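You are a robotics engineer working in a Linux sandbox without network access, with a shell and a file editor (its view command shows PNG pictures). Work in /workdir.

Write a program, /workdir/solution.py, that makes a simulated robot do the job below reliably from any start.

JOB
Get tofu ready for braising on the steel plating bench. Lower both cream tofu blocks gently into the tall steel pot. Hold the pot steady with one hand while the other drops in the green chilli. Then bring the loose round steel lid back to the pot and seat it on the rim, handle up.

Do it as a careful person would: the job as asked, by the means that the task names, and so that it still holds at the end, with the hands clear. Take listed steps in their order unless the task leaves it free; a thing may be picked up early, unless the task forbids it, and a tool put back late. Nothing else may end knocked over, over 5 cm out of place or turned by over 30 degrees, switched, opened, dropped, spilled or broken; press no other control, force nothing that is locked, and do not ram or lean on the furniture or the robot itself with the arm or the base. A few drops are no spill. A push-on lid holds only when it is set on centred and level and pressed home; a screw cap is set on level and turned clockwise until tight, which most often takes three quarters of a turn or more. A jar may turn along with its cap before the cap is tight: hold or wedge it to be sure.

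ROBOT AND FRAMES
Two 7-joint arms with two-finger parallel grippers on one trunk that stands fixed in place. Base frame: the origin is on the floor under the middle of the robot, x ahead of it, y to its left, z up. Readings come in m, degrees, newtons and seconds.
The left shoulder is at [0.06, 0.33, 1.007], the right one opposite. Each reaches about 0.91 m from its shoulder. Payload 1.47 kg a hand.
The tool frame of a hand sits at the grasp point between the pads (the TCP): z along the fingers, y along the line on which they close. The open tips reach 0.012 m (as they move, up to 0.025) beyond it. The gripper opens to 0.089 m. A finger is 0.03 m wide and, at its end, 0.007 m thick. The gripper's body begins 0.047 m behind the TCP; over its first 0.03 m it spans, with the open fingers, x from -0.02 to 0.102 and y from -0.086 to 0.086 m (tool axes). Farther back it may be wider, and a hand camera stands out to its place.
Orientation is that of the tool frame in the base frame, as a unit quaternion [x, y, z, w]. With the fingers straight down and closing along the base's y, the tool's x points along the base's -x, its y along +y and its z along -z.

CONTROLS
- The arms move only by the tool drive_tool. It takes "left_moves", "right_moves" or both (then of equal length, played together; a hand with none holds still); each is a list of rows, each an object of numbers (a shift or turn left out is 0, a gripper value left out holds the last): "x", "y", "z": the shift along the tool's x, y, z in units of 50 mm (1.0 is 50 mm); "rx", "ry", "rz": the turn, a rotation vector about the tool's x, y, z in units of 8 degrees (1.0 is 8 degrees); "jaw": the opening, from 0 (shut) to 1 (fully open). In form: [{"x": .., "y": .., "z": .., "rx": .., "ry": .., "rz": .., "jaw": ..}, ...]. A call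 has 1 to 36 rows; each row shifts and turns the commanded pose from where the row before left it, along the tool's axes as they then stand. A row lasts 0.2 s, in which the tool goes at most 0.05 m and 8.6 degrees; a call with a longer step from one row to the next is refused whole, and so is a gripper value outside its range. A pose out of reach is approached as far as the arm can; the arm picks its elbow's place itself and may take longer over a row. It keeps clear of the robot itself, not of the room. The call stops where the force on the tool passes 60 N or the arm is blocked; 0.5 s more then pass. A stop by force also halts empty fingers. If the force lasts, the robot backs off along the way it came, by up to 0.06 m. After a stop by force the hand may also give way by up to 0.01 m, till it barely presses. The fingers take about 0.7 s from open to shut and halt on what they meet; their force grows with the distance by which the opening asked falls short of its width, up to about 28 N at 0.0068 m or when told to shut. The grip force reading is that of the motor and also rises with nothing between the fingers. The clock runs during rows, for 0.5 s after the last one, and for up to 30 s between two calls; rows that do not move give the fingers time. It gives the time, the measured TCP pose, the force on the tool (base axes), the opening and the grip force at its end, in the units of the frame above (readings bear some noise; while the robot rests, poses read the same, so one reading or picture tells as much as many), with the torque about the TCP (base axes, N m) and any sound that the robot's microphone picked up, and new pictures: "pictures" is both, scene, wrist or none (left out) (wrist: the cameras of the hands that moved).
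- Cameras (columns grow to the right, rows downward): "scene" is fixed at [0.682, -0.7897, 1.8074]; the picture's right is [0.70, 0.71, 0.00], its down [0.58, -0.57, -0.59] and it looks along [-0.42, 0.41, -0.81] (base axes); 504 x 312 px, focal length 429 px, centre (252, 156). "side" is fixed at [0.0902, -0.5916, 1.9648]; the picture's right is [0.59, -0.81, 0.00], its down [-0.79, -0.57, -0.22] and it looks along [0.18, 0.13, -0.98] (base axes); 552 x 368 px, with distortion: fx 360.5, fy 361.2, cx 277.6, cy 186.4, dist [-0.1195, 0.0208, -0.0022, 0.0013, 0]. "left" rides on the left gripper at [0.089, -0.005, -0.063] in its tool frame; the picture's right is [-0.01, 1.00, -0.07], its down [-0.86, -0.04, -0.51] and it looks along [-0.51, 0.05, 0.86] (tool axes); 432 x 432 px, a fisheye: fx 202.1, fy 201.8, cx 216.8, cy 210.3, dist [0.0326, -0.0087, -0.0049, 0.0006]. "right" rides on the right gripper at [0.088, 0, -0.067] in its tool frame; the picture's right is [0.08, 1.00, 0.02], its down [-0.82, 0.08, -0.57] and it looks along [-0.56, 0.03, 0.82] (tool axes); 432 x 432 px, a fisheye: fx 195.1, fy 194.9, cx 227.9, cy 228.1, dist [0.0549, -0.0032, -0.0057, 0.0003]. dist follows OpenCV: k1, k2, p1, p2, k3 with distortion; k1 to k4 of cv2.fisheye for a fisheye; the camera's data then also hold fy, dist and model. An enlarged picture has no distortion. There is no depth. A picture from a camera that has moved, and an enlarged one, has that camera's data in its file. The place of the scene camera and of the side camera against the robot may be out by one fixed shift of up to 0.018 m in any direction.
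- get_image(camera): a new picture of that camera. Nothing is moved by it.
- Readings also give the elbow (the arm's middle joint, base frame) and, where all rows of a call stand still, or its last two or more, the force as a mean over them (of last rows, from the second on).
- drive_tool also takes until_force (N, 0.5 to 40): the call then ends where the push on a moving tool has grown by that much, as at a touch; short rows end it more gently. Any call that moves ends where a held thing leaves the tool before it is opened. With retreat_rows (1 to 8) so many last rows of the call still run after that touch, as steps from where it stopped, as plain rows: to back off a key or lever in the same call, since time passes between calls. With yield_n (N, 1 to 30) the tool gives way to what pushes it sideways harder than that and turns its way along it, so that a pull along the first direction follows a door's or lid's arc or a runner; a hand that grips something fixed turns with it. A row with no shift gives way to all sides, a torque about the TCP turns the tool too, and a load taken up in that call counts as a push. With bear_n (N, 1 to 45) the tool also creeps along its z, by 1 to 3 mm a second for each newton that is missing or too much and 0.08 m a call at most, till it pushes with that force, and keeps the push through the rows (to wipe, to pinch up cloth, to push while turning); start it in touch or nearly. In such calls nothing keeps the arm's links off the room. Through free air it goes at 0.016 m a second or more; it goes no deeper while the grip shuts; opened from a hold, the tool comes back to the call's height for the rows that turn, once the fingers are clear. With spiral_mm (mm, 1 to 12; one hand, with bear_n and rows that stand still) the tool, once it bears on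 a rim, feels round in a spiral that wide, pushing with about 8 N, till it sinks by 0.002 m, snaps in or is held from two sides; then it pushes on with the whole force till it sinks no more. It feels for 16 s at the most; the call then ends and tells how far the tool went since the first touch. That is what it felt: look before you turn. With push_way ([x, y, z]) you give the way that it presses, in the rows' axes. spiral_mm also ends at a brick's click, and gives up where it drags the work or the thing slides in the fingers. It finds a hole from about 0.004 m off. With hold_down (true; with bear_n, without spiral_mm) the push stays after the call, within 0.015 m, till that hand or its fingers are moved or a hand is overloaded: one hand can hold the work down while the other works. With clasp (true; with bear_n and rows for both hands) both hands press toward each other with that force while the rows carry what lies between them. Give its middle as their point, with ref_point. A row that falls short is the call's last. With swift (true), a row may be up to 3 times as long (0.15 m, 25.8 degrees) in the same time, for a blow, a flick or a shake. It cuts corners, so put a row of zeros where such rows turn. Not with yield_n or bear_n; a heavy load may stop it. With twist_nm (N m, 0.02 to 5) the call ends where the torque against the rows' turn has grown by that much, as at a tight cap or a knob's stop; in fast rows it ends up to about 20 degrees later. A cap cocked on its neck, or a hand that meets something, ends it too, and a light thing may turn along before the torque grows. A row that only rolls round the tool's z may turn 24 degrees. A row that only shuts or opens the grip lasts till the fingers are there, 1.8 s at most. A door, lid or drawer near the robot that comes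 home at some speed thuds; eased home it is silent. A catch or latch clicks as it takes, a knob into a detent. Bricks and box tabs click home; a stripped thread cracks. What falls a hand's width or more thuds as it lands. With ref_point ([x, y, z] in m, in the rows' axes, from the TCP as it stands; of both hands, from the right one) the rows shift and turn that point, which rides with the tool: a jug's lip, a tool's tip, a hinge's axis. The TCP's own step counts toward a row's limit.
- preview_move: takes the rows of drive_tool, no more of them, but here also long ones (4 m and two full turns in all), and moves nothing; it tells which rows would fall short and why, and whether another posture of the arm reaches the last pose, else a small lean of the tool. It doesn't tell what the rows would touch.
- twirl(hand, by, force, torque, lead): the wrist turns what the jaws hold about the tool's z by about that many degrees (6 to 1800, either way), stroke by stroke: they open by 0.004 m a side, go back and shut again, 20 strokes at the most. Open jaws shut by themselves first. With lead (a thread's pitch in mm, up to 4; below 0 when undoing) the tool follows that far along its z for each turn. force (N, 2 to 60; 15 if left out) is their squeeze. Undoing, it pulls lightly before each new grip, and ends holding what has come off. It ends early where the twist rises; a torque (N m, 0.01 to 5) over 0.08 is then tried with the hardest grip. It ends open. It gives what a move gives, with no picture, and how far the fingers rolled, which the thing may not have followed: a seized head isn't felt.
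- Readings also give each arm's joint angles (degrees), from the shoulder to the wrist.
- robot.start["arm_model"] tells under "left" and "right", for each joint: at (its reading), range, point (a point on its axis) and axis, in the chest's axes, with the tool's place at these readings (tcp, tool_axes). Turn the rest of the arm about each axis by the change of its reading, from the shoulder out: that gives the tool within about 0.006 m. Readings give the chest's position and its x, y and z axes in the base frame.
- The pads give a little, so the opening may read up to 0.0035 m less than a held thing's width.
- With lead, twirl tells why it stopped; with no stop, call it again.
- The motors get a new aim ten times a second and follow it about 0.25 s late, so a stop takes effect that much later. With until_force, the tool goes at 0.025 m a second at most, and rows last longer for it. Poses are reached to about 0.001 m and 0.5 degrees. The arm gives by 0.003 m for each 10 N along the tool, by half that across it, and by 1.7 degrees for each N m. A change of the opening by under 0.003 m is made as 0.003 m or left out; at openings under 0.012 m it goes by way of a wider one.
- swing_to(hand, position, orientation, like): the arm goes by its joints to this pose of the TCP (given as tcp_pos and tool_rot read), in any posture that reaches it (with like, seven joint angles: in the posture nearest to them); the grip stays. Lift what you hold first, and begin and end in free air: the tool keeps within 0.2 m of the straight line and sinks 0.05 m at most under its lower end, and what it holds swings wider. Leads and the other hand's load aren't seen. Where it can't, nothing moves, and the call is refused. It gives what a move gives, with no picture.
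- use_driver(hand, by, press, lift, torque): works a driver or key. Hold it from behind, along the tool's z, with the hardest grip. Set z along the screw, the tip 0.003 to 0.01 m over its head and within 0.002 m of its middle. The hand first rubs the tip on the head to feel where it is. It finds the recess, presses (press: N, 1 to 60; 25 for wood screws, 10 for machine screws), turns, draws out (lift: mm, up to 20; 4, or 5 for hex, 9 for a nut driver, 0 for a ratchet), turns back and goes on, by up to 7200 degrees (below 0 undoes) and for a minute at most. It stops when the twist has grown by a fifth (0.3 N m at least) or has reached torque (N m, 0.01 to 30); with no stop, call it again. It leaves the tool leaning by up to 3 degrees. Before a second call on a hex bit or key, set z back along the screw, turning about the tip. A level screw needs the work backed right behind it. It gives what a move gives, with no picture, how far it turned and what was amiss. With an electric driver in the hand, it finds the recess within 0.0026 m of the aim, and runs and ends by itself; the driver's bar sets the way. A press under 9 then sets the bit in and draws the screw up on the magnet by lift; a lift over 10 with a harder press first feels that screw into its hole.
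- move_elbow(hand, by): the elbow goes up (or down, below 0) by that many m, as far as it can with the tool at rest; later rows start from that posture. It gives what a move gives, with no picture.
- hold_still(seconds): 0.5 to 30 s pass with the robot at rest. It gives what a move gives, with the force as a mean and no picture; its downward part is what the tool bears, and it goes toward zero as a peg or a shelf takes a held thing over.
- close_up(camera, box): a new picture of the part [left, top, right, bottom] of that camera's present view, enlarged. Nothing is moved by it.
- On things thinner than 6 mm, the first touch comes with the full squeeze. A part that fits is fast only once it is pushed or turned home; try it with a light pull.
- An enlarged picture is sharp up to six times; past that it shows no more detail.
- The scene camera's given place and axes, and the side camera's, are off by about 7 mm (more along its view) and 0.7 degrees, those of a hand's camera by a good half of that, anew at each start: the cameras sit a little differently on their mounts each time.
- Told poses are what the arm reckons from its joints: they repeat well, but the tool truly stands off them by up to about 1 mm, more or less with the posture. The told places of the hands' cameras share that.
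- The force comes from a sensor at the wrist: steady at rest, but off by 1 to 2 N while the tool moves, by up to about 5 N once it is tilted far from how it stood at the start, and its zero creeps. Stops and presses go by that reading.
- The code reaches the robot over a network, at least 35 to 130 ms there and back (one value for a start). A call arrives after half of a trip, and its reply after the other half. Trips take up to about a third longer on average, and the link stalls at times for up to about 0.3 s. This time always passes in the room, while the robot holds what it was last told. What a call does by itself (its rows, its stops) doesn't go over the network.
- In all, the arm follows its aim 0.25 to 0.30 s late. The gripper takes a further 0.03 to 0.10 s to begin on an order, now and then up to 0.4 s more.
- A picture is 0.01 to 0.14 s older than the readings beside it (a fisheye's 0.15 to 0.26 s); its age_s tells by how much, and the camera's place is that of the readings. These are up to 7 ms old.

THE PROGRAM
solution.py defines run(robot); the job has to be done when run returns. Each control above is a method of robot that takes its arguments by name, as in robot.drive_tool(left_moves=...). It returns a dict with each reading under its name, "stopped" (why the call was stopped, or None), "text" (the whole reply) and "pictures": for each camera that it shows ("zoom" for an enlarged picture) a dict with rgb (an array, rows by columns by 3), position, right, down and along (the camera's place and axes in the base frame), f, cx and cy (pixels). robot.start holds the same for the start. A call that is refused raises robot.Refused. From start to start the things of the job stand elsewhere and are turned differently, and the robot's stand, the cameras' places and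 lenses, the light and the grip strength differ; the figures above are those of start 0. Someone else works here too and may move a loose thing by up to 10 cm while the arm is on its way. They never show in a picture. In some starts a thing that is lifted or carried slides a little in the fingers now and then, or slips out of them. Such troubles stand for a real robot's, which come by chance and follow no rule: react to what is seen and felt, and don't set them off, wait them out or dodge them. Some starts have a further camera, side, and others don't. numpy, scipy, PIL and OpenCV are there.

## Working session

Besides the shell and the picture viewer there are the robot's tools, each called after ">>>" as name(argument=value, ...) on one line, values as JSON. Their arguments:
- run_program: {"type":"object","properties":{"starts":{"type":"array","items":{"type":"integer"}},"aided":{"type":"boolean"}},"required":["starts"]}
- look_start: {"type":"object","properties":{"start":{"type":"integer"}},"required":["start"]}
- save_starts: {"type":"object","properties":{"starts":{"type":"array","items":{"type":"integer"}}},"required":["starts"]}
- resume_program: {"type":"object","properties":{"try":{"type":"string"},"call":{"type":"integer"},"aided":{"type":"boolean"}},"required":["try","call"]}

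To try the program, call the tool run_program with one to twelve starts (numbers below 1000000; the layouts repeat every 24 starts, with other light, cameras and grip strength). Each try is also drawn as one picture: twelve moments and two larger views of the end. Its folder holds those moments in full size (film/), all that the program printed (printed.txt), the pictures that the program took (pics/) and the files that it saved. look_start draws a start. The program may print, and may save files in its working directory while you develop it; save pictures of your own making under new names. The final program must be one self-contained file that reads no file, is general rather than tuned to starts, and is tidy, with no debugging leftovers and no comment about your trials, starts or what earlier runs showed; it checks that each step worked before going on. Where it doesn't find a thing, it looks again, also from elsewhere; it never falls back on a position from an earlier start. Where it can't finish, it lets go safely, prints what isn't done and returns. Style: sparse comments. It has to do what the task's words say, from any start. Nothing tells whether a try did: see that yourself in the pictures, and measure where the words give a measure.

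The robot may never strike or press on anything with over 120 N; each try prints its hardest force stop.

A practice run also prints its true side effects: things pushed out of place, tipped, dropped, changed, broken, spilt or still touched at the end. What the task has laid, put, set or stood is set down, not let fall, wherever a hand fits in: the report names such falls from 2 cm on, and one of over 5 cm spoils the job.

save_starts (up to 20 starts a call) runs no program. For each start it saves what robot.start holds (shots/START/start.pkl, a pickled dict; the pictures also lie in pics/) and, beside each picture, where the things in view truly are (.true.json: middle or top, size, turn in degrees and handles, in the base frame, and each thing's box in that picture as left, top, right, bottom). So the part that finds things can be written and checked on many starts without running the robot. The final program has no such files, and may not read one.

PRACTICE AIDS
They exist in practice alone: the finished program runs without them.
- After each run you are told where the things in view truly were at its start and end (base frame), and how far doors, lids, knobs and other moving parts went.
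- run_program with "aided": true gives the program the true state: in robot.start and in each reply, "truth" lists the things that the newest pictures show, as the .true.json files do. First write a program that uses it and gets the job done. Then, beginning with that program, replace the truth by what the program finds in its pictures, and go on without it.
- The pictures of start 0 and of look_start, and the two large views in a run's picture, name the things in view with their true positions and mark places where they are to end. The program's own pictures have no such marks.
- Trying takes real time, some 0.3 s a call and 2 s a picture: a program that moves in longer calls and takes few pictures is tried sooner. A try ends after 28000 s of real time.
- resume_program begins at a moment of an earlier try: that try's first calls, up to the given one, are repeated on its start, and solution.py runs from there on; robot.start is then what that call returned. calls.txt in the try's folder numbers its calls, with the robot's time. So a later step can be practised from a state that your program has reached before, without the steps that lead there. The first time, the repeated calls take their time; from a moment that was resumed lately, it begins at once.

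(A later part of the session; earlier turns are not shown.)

View /workdir/v/a.png

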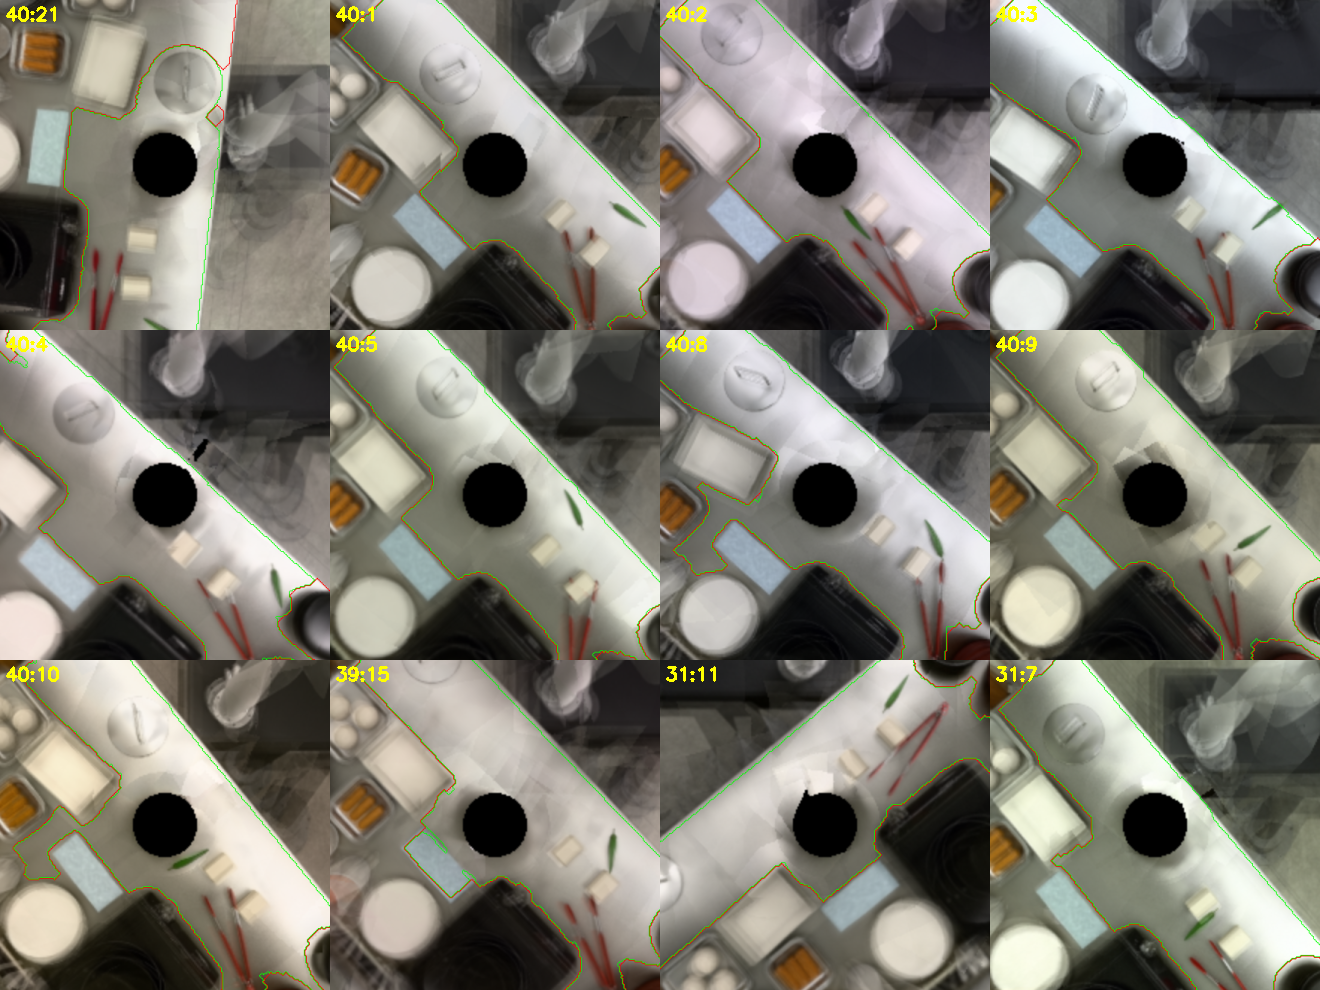

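```bash
cd /workdir; wc -l src/*.py; cat src/10_base.py src/15_hand.py src/20_view.py src/30_things.py
```

```text
  138 src/10_base.py
  136 src/15_hand.py
  166 src/20_view.py
  207 src/30_things.py
  170 src/40_find.py
  229 src/50_arm.py
  234 src/60_room.py
  133 src/70_grips.py
  150 src/72_tongs.py
  146 src/74_tofu.py
  148 src/76_chilli.py
   43 src/78_lid.py
   16 src/90_run.py
 1916 total
"""Tofu into the pot, the chilli in while the pot is held, the lid on top.

The hand is too wide to reach the pot's floor with a block that lies flat, so each
block is first stood on its end and then taken by its thin sides.
"""
import collections
import contextlib
import functools
import heapq
import itertools
from dataclasses import dataclass, replace

import cv2
import numpy as np
from numpy.linalg import inv
from scipy import ndimage, optimize
from scipy.spatial.transform import Rotation

UP = np.array([0.0, 0.0, 1.0])


class Trouble(Exception):
    """A step went wrong in a way that a fresh look and another try may mend."""


class Dropped(Trouble):
    """What a hand held has left it."""


class Blocked(Trouble):
    """There is no room or no way for a move."""


class Lost(Trouble):
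    """A thing can't be found anywhere on the bench."""


def norm(v):
    return np.sqrt(np.einsum("...i,...i", v, v))


def unit(v):
    return v / np.maximum(norm(v)[..., None], 1e-12)


def heading(yaw):
    a = np.radians(yaw)
    return np.stack([np.cos(a), np.sin(a), np.zeros_like(a)], axis=-1)


def azimuth(v):
    return np.degrees(np.arctan2(v[..., 1], v[..., 0]))


def wrap(angle, period=360):
    return (angle + period / 2) % period - period / 2


def at_height(p, z):
    return np.array([p[0], p[1], z])


def turn(rotvec):
    return Rotation.from_rotvec(rotvec).as_matrix()


def rotvec(R):
    return Rotation.from_matrix(R).as_rotvec()


def pointing_down(yaw, tilt=0.0, roll=0.0):
    """Tool axes with the camera's side toward yaw; a positive tilt lifts that side."""
    angles = np.stack(np.broadcast_arrays(yaw, np.negative(tilt), np.add(roll, 180)), -1)
    return Rotation.from_euler("ZYX", angles, degrees=True).as_matrix()


def frame(p=(0, 0, 0), R=np.eye(3)):
    p = np.asarray(p, float)
    T = np.zeros(np.broadcast_shapes(p.shape[:-1], R.shape[:-2]) + (4, 4))
    T[..., :3, :3], T[..., :3, 3], T[..., 3, 3] = R, p, 1
    return T


def raised(T, by):
    return frame(by * UP) @ T


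def carried(T, points):
    return points @ T[..., :3, :3].swapaxes(-1, -2) + T[..., None, :3, 3]


def straight(start, goal, step):
    twist = rotvec(start[:3, :3].T @ goal[:3, :3])
    shift = goal[:3, 3] - start[:3, 3]
    share = np.linspace(0, 1, int(max(norm(shift), 0.2 * norm(twist)) / step) + 2)[1:, None]
    return frame(start[:3, 3] + share * shift, start[:3, :3] @ turn(share * twist))


def xyz(x, y, z):
    return np.stack(np.broadcast_arrays(x, y, z), -1).astype(float)


def choices(*values):
    """Every combination, as one array for each list of values."""
    return [a.ravel() for a in np.meshgrid(*values, indexing="ij")]


def ranked(cost, penalty, batch=120):
    """(total, index) by rising cost plus penalty; penalties are worked out only as far as needed."""
    order, ready = [k for k in np.argsort(cost) if np.isfinite(cost[k])], []
    for start in range(0, len(order), batch):
        some = np.array(order[start:start + batch])
        while ready and ready[0][0] <= cost[some[0]] + 0.05:
            yield heapq.heappop(ready)
        for total, k in zip(cost[some] + penalty(some), some):
            if np.isfinite(total):
                heapq.heappush(ready, (total, k))
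    yield from sorted(ready)


def few(options, count, purpose):
    options = list(itertools.islice(options, count))
    if not options:
        raise Blocked(f"there is no room to {purpose}")
    return options


def in_turn(*penalties):
    """The sum of penalties, each asked only about what the earlier ones let pass."""
    def total(some):
        sums = np.zeros(len(some))
        for penalty in penalties:
            open_ = np.isfinite(sums)
            if open_.any():
                sums[open_] += penalty(some[open_])
        return sums
    return total


# ---------------------------------------------------------------- the robot's shape

def tip_reach(gap):
    """How far the fingertips stand beyond the TCP at this opening."""
    return np.sqrt(0.055**2 - (gap / 2 - 0.009)**2) - 0.030


def hand_boxes(gap):
    """The hand as boxes in tool axes: pads, fingers, knuckles, body, then camera and fittings."""
    g, tip = gap / 2, tip_reach(gap)
    knuckle = 0.057 + 0.35 * gap
    boxes = []
    for side in (1, -1):
        for x, y, z in [(0.016, (g, g + 0.007), (tip - 0.042, tip)),
                        (0.010, (g, g + 0.015), (tip - 0.056, tip - 0.008)),
                        (0.014, (g, knuckle), (-0.090, tip - 0.050))]:
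            y = sorted(side * np.array(y))
            boxes.append(([-x, y[0], z[0]], [x, y[1], z[1]]))
    boxes += [([-0.034, -0.054, -0.160], [0.034, 0.054, -0.048]),
              ([0.072, -0.021, -0.108], [0.113, 0.021, -0.062]),
              ([0.034, -0.008, -0.142], [0.098, 0.008, -0.100]),
              ([-0.059, -0.022, -0.127], [-0.034, 0.022, -0.084]),
              ([-0.042, -0.057, -0.185], [0.042, 0.042, -0.160])]
    return np.array(boxes)


@functools.lru_cache(maxsize=None)
def hand_points(gap):
    points = []
    for low, high in hand_boxes(gap):
        counts = np.maximum(np.round((high - low) / (0.009 if high[2] > 0 else 0.022)).astype(int) + 1, 2)
        grid = np.stack(choices(*map(np.linspace, low, high, counts)), -1)
        points.append(grid[box_distance(grid, low, high) > -1e-6])
    return np.vstack(points)


def box_distance(points, low, high):
    d = np.maximum(low - points, points - high)
    return norm(np.maximum(d, 0)) + np.minimum(d.max(-1), 0)


class Chain:
    """An arm's joints, for many postures at once."""
    STRETCH = 0.649
    BALLS = np.array([0.045] * 3 + [0.05] * 2 + [0.055] * 6 + [0.07] * 7)

    def __init__(self, start, hand):
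        model = start["arm_model"][hand]
        chest, axes = np.array(start["chest position"]), np.array(start["chest axes"])
        self.at, (self.low, self.high) = np.radians(model["at"]), np.radians(model["range"]).T
        self.points, self.axes = chest + np.array(model["point"]) @ axes, unit(np.array(model["axis"]) @ axes)
        self.tool = frame(chest + np.array(model["tcp"]) @ axes, turn(rotvec((np.array(model["tool_axes"]) @ axes).T)))
        self.shoulder = self.points[0]
        self.outward = np.sign(self.shoulder[1])

    def forward(self, q):
        T, points, axes = np.tile(np.eye(4), (len(q), 1, 1)), [], []
        for point, axis, angle in zip(self.points, self.axes, (q - self.at).T):
            points.append(T[:, :3, :3] @ point + T[:, :3, 3])
            axes.append(T[:, :3, :3] @ axis)
            R = turn(np.outer(angle, axis))
            T = T @ frame(point - R @ point, R)
        return T @ self.tool, np.stack(points, 1), np.stack(axes, 1)

    def improve(self, q, poses, pull=0.0):
        """One step toward the poses; pull draws the elbow up. Also gives the miss before the step."""
        T, points, axes = self.forward(q)
        miss = np.c_[poses[:, :3, 3] - T[:, :3, 3], 0.25 * rotvec(poses[:, :3, :3] @ T[:, :3, :3].swapaxes(1, 2))]
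        Jt = np.concatenate([np.cross(axes, T[:, None, :3, 3] - points), 0.25 * axes], axis=2)
        J, drift = Jt.swapaxes(1, 2), (-pull * q * [0, 0, 0.6, 0, 0.1, 0, 0])[..., None]
        step = (drift + Jt @ np.linalg.solve(J @ Jt + 1e-4 * np.eye(6), miss[..., None] - J @ drift))[..., 0]
        return q + step * np.minimum(1, 0.4 / (np.abs(step).max(1, keepdims=True) + 1e-9)), norm(miss)

    def solve(self, poses):
        """Postures with the elbow up for these poses, and by how much each misses."""
        q = np.tile([0, 0.1, 0, 1.4, 0, 1.3, 0], (len(poses), 1))
        q[:, 0] = np.radians(azimuth(poses[:, :3, 3] - 0.25 * poses[:, :3, 2] - self.shoulder)) * self.axes[0, 2]
        T, _, axes = self.forward(q)
        q[:, 6] = (rotvec(poses[:, :3, :3] @ T[:, :3, :3].swapaxes(1, 2)) * axes[:, 6]).sum(1)
        for i in range(23):
            q, miss = self.improve(q, poses, i < 16)
            q[:, 6] = wrap(q[:, 6], 2 * np.pi)
        return q, miss

    def track(self, q, path):
        """The postures along a path that begins at q, or None if the arm can't follow it."""
        postures = [q[None]]
        for pose in path[:, None]:
            q = postures[-1]
            for _ in range(6):
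                q, miss = self.improve(q, pose)
                if miss < 0.001:
                    break
            if miss > 0.001 or (q < self.low + 0.03).any() or (q > self.high - 0.03).any():
                return None
            postures.append(q)
        return np.vstack(postures[1:])

    def strain(self, q, miss):
        """0 for an easy posture, more near a limit, infinite where the arm can't."""
        slack = np.degrees(np.minimum(q - self.low, self.high - q).min(1))
        spare = self.STRETCH - norm(self.forward(q)[1][:, 5] - self.shoulder)
        cramp = np.clip(np.abs(q[:, 4]) - 1.0, 0, None)
        return np.where(miss < 0.001, tight(slack, 4, 35) / 2 + tight(spare, 0.004, 0.04) / 2 + cramp, np.inf)

    def balls(self, q):
        """Centres of the balls that cover wrist, forearm, upper arm and column."""
        T, points, axes = self.forward(q)
        shoulder, elbow, wrist = points[:, 0], points[:, 3], points[:, 5]
        out = 0.04 * self.outward * axes[:, 5]
        centres = [T[:, :3, 3] - d * T[:, :3, 2] for d in (0.19, 0.23, 0.27)] + [wrist, wrist + out]
        centres += [elbow + t * (wrist - elbow) + side for t in (0.25, 0.5, 0.75) for side in (0, out)]
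        centres += [shoulder + t * (elbow - shoulder) for t in (0.33, 0.66, 1)]
        centres += [shoulder + s * 0.03 * axes[:, 1] for s in (1, -1)] + [shoulder - d * UP for d in (0.08, 0.16)]
        return np.stack(centres, 1)


def tight(room, least, ample):
    """A penalty that is 0 with ample room, 2 with the least that will do, and infinite below that."""
    return np.where(room >= least, 2 * np.clip((ample - room) / (ample - least), 0, 1)**2, np.inf)


@dataclass
class ArmShape:
    """An arm as an obstacle for the other one, with the margin that the robot keeps."""
    pose: np.ndarray
    gap: float
    centres: np.ndarray

    def distance(self, points):
        local = carried(inv(self.pose), points)
        parts = [box_distance(local, low, high) for low, high in hand_boxes(self.gap)]
        parts += [norm(points - centre) - radius for centre, radius in zip(self.centres, Chain.BALLS)]
        return np.min(parts, axis=0) - 0.015


# ---------------------------------------------------------------- pictures

def structure(image, blur):
    gx = cv2.Sobel(image, cv2.CV_32F, 1, 0, scale=1 / 8)
    gy = cv2.Sobel(image, cv2.CV_32F, 0, 1, scale=1 / 8)
    return cv2.GaussianBlur(np.dstack([(gx * gx).mean(2), (gx * gy).mean(2), (gy * gy).mean(2)]), (0, 0), blur)


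class View:
    """One picture with its camera. For a hand camera, tool is the TCP's pose."""

    def __init__(self, picture, tool=None, gap=0.089, load=None):
        self.rgb = np.ascontiguousarray(picture["rgb"])
        self.model = picture.get("model", "pinhole")
        self.dist = np.array(picture.get("dist", np.zeros(5)), float)
        self.f = np.array([picture["f"], picture.get("fy", picture["f"])], float)
        self.c = np.array([picture["cx"], picture["cy"]], float) - 0.5
        axes = np.column_stack([picture[k] for k in ("right", "down", "along")])
        self.told = np.array(picture["position"], float), turn(rotvec(axes))
        self.position, self.axes = self.told
        self.tool = tool
        self.clear = self._clear_part(gap, load)
        self.tone = np.sqrt(cv2.GaussianBlur(self.rgb.astype(np.float32), (0, 0), 0.6) / 255 + 0.01)
        self.tensor = structure(self.tone, 0.7)
        self.grain = 2 * np.percentile((self.tensor[..., 0] + self.tensor[..., 2])[self.clear > 0], 35) + 1e-5
        self.tints = self._tints()

    def _tints(self):
        """How cream, green, red and light each pixel is, with the camera's colour cast taken out."""
        grey = self.tone.mean(2)
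        neutral = (self.clear > 0) & (grey >= np.median(grey[self.clear > 0]))
        white = np.median(self.tone[neutral] / grey[neutral, None], axis=0)
        r, g, b = np.moveaxis(np.log((self.tone / white)**2 + 0.06), 2, 0)
        cream = np.interp((r + g) / 2 - b, [-0.05, 0.13, 0.22, 0.32], [-0.6, 1.6, 1.6, 0])
        cream *= np.clip((grey - 0.6) / 0.12, 0, 1) * (np.abs(r - g) < 0.15)
        green = np.clip((g - np.maximum(r, b) - 0.06) / 0.2, 0, 1)
        red = np.clip((r - np.maximum(g, b) - 0.12 - np.abs(g - b)) / 0.35, 0, 1)
        return np.dstack([cream, green, red, grey / np.median(grey[neutral])]).astype(np.float32)

    def correct(self, mount):
        """Applies the error of the camera's mount: a shift and a turn in tool axes."""
        if self.tool is not None:
            R = self.tool[:3, :3]
            self.position = self.told[0] + R @ mount[:3]
            self.axes = turn(R @ mount[3:]) @ self.told[1]
        return self

    def project(self, points):
        q = (points - self.position) @ self.axes
        r = np.maximum(np.hypot(q[..., 0], q[..., 1]), 1e-9)
        angle = np.arctan2(r, q[..., 2])
        if self.model == "fisheye":
            t = np.minimum(angle, 1.45)
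            k = self.dist
            xy = q[..., :2] * (t * (1 + t**2 * (k[0] + t**2 * (k[1] + t**2 * (k[2] + t**2 * k[3])))) / r)[..., None]
        else:
            xy = q[..., :2] * (np.tan(np.minimum(angle, 1.2)) / r)[..., None]
            k1, k2, p1, p2 = self.dist[:4]
            x, y = xy[..., 0], xy[..., 1]
            rr = x * x + y * y
            k = 1 + rr * (k1 + rr * k2)
            xy = np.stack([x * k + 2 * p1 * x * y + p2 * (rr + 2 * x * x),
                           y * k + 2 * p2 * x * y + p1 * (rr + 2 * y * y)], axis=-1)
        return xy * self.f + self.c

    def bearings(self, pixels):
        """Unit rays through pixels, in the camera's axes."""
        xy = ((np.asarray(pixels, float) - self.c) / self.f).reshape(-1, 1, 2)
        if self.model == "fisheye":
            xy = cv2.fisheye.undistortPoints(xy, np.eye(3), self.dist[:4])
        else:
            xy = cv2.undistortPoints(xy, np.eye(3), self.dist)
        return unit(np.c_[xy[:, 0], np.ones(len(xy))])

    @staticmethod
    def sample(image, pixels):
        grid = pixels.reshape(-1, *pixels.shape[-2:]).astype(np.float32)
        return cv2.remap(image, grid, None, cv2.INTER_LINEAR).reshape(pixels.shape[:-1] + image.shape[2:])

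    def sees(self, points, pot=None, pixels=None):
        seen = self.sample(self.clear, self.project(points) if pixels is None else pixels) > 0.99
        return seen if pot is None else seen & ~pot.hides(self.position, points)

    def edges(self, points, tangents, power=1.0, pot=None):
        """How well an edge in the picture runs along each tangent, and whether it is in view."""
        pixels = self.project(points)
        t = unit(self.project(points + 0.001 * tangents) - pixels)
        J = self.sample(self.tensor, pixels) / self.grain
        total = J[..., 0] + J[..., 2]
        along = J[..., 0] * t[..., 0]**2 + 2 * J[..., 1] * t[..., 0] * t[..., 1] + J[..., 2] * t[..., 1]**2
        seen = self.sees(points, pot, pixels)
        return seen * (total - 2 * along) / (total + 2)**power, seen

    def from_above(self, grid, pot=None):
        """For a level grid of points: the edges' way (two layers), their strength, the tints, and what is seen."""
        pixels = self.project(grid).astype(np.float32)
        J = self.sample(self.tensor, pixels) / np.float32(self.grain)
        a, b = np.gradient(pixels, axis=(0, 1))

        def form(u, v):
            return (J[..., 0] * u[..., 0] * v[..., 0] + J[..., 2] * u[..., 1] * v[..., 1]
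                    + J[..., 1] * (u[..., 0] * v[..., 1] + u[..., 1] * v[..., 0]))

        xx, xy, yy = form(a, a), form(a, b), form(b, b)
        total = J[..., 0] + J[..., 2]
        strength = total / (total + 2)
        k = strength / (xx + yy + 1e-9)
        sharp = np.minimum(np.sqrt(np.abs(a[..., 0] * b[..., 1] - a[..., 1] * b[..., 0])), 1.2)
        layers = np.dstack([k * (yy - xx), -2 * k * xy, total / (total + 8), self.sample(self.tints, pixels)])
        return layers, self.sees(grid, pot, pixels) * sharp**2

    def _clear_part(self, gap, load):
        """1 where the picture shows the room rather than the hand, its load or the lens's border."""
        h, w = self.rgb.shape[:2]
        clear = np.zeros((h, w), np.float32)
        clear[2:-2, 2:-2] = 1
        if self.model == "fisheye":
            v, u = np.mgrid[:h, :w]
            clear[np.hypot(u - self.c[0], v - self.c[1]) > 0.46 * w] = 0
        if self.tool is not None:
            parts = [np.stack(choices(*np.linspace(low - 0.005, high + 0.005, 5).T), -1) for low, high in hand_boxes(gap)[:7]]
            for part in parts + ([] if load is None else [load]):
                cv2.fillConvexPoly(clear, cv2.convexHull(self.project(carried(self.tool, part)).astype(np.int32)), 0)
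        return clear


def calibrate(views):
    """The error of a hand camera's mount, from features that several views share."""
    sift = cv2.SIFT_create(contrastThreshold=0.012)
    found = []
    for view in views:
        grey = cv2.cvtColor(view.rgb, cv2.COLOR_RGB2GRAY)
        keys, marks = sift.detectAndCompute(grey, (view.clear * 255).astype(np.uint8))
        if len(keys) > 10:
            pixels = np.array([k.pt for k in keys]) - 0.25
            found.append((view, view.bearings(pixels) @ view.told[1].T @ view.tool[:3, :3], marks))
    pairs = []
    for (a, rays_a, marks_a), (b, rays_b, marks_b) in itertools.combinations(found, 2):
        matches = cv2.BFMatcher().knnMatch(marks_a, marks_b, k=2)
        good = [(m.queryIdx, m.trainIdx) for m, n in matches if m.distance < 0.78 * n.distance]
        if good and norm(a.told[0] - b.told[0]) > 0.05:
            i, j = np.array(good).T
            pairs.append((a, b, rays_a[i], rays_b[j]))

    def misses(mount):
        Q = turn(mount[3:])
        out = []
        for a, b, rays_a, rays_b in pairs:
            A, B = a.tool[:3, :3], b.tool[:3, :3]
            u, v = rays_a @ (A @ Q).T, rays_b @ (B @ Q).T
            base = unit(b.told[0] - a.told[0] + (B - A) @ mount[:3])
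            across = np.cross(u, base)
            out.append((across * v).sum(1) / np.hypot(norm(across), norm(np.cross(v, base))))
        return np.concatenate(out)

    mount = np.zeros(6)
    if not pairs:
        return mount
    prior = np.array([0.004] * 3 + [0.008] * 3)
    for scale in (0.012, 0.005, 0.002):
        keep = np.abs(misses(mount)) < 4 * scale
        mount = optimize.least_squares(lambda m: np.r_[misses(m)[keep] / scale, m / prior], mount,
                                       loss="cauchy", x_scale=prior).x
    return mount


# ---------------------------------------------------------------- the things

BUSY, CREAM, GREEN, RED, LIGHT = range(2, 7)


def line(a, b, step=0.004):
    """Points along a line, each with the line's direction."""
    a, b = np.array(a, float), np.array(b, float)
    n = max(2, round(norm(b - a) / step))
    return np.c_[a + np.outer((np.arange(n) + 0.5) / n, b - a), np.tile(unit(b - a), (n, 1))]


def circle(radius, z, n=72):
    angles = np.arange(n) * 360 / n
    return np.c_[radius * heading(angles) + z * UP, heading(angles + 90)]


def rectangle(x, y, z):
    corners = [(x, y, z), (-x, y, z), (-x, -y, z), (x, -y, z)]
    return np.vstack([line(corners[i - 1], corners[i]) for i in range(4)])


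def rod_distance(points, a, b):
    a, b = np.asarray(a), np.asarray(b)
    t = np.clip(((points - a) * (b - a)).sum(-1) / norm(b - a)**2, 0, 1)
    return norm(points - a - t[..., None] * (b - a))


@dataclass(eq=False)
class Thing:
    """Something that stands on foot. Its outline and patches (layer, weight, points) say how it looks."""
    foot: np.ndarray = None
    yaw: float = 0.0
    scale: float = 1.0
    PERIOD, TURN_STEP = 180, 10

    @property
    def axes(self):
        return turn(np.radians(self.yaw) * UP)

    @property
    def pose(self):
        return frame(self.foot, self.axes)

    @property
    def middle(self):
        return self.place(self.outline()[:, :3].mean(0))

    def become(self, other):
        vars(self).update(vars(other), yaw=self.yaw + wrap(other.yaw - self.yaw, self.PERIOD))

    def place(self, local):
        return self.foot + self.scale * np.asarray(local) @ self.axes.T

    def local(self, points):
        return (points - self.foot) @ self.axes / self.scale

    def distance(self, points):
        return self.shape(self.local(points)) * self.scale

    def body(self):
        """Points that stand for the thing while it is carried."""
        top = self.outline()[::3, :3]
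        return self.place(np.vstack([top, top * [1, 1, 0]]))

    def kinds(self):
        return [self]

    def parts(self):
        """Pieces of the outline that each have to show."""
        return [self.outline()]


class Pot(Thing):
    NAME, SURE = "pot", 0.38
    RADIUS, BORE, HEIGHT, FLOOR = 0.078, 0.0745, 0.18, 0.006
    EAR = np.array([0.118, 0.040, 0.145])

    @property
    def rim(self):
        return self.place(self.HEIGHT * UP)

    def outline(self):
        x, y, z = self.EAR
        parts = [circle(0.073, self.HEIGHT), circle(0.080, self.HEIGHT)]
        for s, d in itertools.product((1, -1), (0.0045, -0.0045)):
            parts += [line((s * x + d, -y, z), (s * x + d, y, z), 0.006)]
            parts += [line((s * 0.085, k * y + d, z), (s * x, k * y + d, z), 0.006) for k in (1, -1)]
        return np.vstack(parts)

    def patches(self):
        return []

    def shape(self, q):
        r = np.hypot(q[..., 0], q[..., 1])
        return np.minimum(box_distance(np.stack([r, q[..., 2]], -1), [-1, 0], [self.RADIUS + 0.002, self.HEIGHT]),
                          box_distance(np.abs(q), -1, self.EAR + 0.005))

    def hides(self, eye, points):
        """Whether the pot stands between the eye and points outside it."""
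        a, d = points[..., :2] - self.foot[:2], eye[:2] - points[..., :2]
        top = (self.rim[2] - points[..., 2]) / np.maximum(eye[2] - points[..., 2], 1e-6)
        t = np.clip(-(a * d).sum(-1) / ((d * d).sum(-1) + 1e-12), 0, np.clip(top, 0, 1))
        ear = (self.foot[2] + self.EAR[2] - points[..., 2:]) / np.maximum(eye[2] - points[..., 2:], 1e-6)
        at_ear = np.abs((a + ear * d) @ self.axes[:2, :2]) < self.EAR[:2] + 0.012
        return (norm(a + t[..., None] * d) < self.RADIUS + 0.008) | at_ear.all(-1)


class OpenPot(Pot):
    """The pot as its wall and wire handles, for hands that work in it or on it."""

    def shape(self, q):
        q, r = np.abs(q), np.hypot(q[..., 0], q[..., 1])
        wire = np.minimum(rod_distance(q, self.EAR * [1, 0, 1], self.EAR), rod_distance(q, self.EAR * [0.6, 1, 1], self.EAR))
        return np.minimum(box_distance(np.stack([r, q[..., 2]], -1), [self.BORE, 0], [self.RADIUS, self.HEIGHT]), wire - 0.005)


class Lid(Thing):
    NAME, SURE = "lid", 0.5
    RADIUS, BAR, BAR_HEIGHT = 0.082, 0.040, 0.035

    def parts(self):
        bar = [line((-self.BAR, y, self.BAR_HEIGHT), (self.BAR, y, self.BAR_HEIGHT), 0.0025) for y in (0.004, -0.004)]
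        return [circle(self.RADIUS, 0.003), np.vstack(bar)]

    def outline(self):
        return np.vstack(self.parts())

    def patches(self):
        return [(BUSY, -0.4, circle(0.066, 0.003, 24))]

    def shape(self, q):
        r = np.hypot(q[..., 0], q[..., 1])
        return np.minimum(box_distance(np.stack([r, q[..., 2]], -1), [-1, -1], [self.RADIUS, 0.005]),
                          box_distance(np.abs(q), -1, [self.BAR + 0.005, 0.005, self.BAR_HEIGHT + 0.005]))


@dataclass(eq=False)
class Block(Thing):
    NAME, SURE = "tofu block", 0.8
    FLAT, ON_EDGE, ON_END = (0.068, 0.048, 0.030), (0.068, 0.030, 0.048), (0.048, 0.030, 0.068)
    size: tuple = FLAT

    def kinds(self):
        return [replace(self, size=size) for size in (self.FLAT, self.ON_EDGE, self.ON_END)]

    def outline(self):
        x, y, z = self.size
        return rectangle(x / 2, y / 2, z)

    def patches(self):
        x, y, z = self.size
        inside = np.vstack([rectangle(x / 2 - d, y / 2 - d, z) for d in (0.007, 0.012)])
        return [(CREAM, 0.4, inside), (CREAM, -0.3, rectangle(x / 2 + 0.02, y / 2 + 0.02, z / 2)), (BUSY, -0.6, inside)]

    def shape(self, q):
        x, y, z = self.size
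        return box_distance(q, [-x / 2, -y / 2, 0], [x / 2, y / 2, z])


class Chilli(Thing):
    """Its stalk points along x."""
    NAME, SURE, PERIOD = "chilli", 1.05, 360
    LENGTH, RADIUS = 0.123, 0.009
    PROFILE = np.array([(-0.056, 0.002), (-0.030, 0.0055), (0.0, 0.0075), (0.025, 0.0085), (0.044, 0.007)])

    def outline(self):
        return np.vstack([line((a[0], s * a[1], self.RADIUS), (b[0], s * b[1], self.RADIUS))
                          for a, b in zip(self.PROFILE, self.PROFILE[1:]) for s in (1, -1)])

    def patches(self):
        z = self.RADIUS
        inside = np.vstack([line((-0.058, 0, z), (0.058, 0, z)), self.outline() * [1, 0.5, 1, 1, 1, 1]])
        around = self.outline()
        around[:, 1] += 0.006 * np.sign(around[:, 1])
        ends = [line((s * 0.066, 0, z), (s * 0.078, 0, z), 0.002) for s in (1, -1)]
        return [(GREEN, 1.0, inside), (GREEN, -1.0, np.vstack([around] + ends))]

    def shape(self, q):
        return rod_distance(q, (-0.054, 0, self.RADIUS), (0.054, 0, self.RADIUS)) - self.RADIUS


class Tongs(Thing):
    """Its foot is under the hinge, and the arms open along x."""
    NAME, SURE, PERIOD, TURN_STEP = "tongs", 0.92, 360, 3
    LENGTH, MIDDLE = 0.272, 0.015

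    @classmethod
    def arm(cls, x, side, out=0.0):
        return xyz(x, side * (0.0047 + 0.110 * x + out), cls.MIDDLE)

    def outline(self):
        return np.vstack([line(self.arm(0.03, s, d), self.arm(0.26, s, d), 0.008)
                          for s in (1, -1) for d in (0.004, -0.004)])

    def patches(self):
        def along(spans, out=0.0):
            return np.vstack([line(self.arm(a, s, out), self.arm(b, s, out)) for s in (1, -1) for a, b in spans])
        return [(RED, 1.0, along([(0.028, 0.17), (0.22, 0.264)])), (RED, -0.8, along([(0.03, 0.26)], 0.018)),
                (RED, -0.3, along([(0.175, 0.214), (0.272, 0.29)]))]

    def shape(self, q):
        across = np.abs(q[..., 1]) - 0.0047 - 0.110 * np.clip(q[..., 0], 0, self.LENGTH)
        return box_distance(np.stack([q[..., 0], across, q[..., 2]], -1),
                            [-0.025, -0.003, 0], [self.LENGTH, 0.003, 2 * self.MIDDLE])
```

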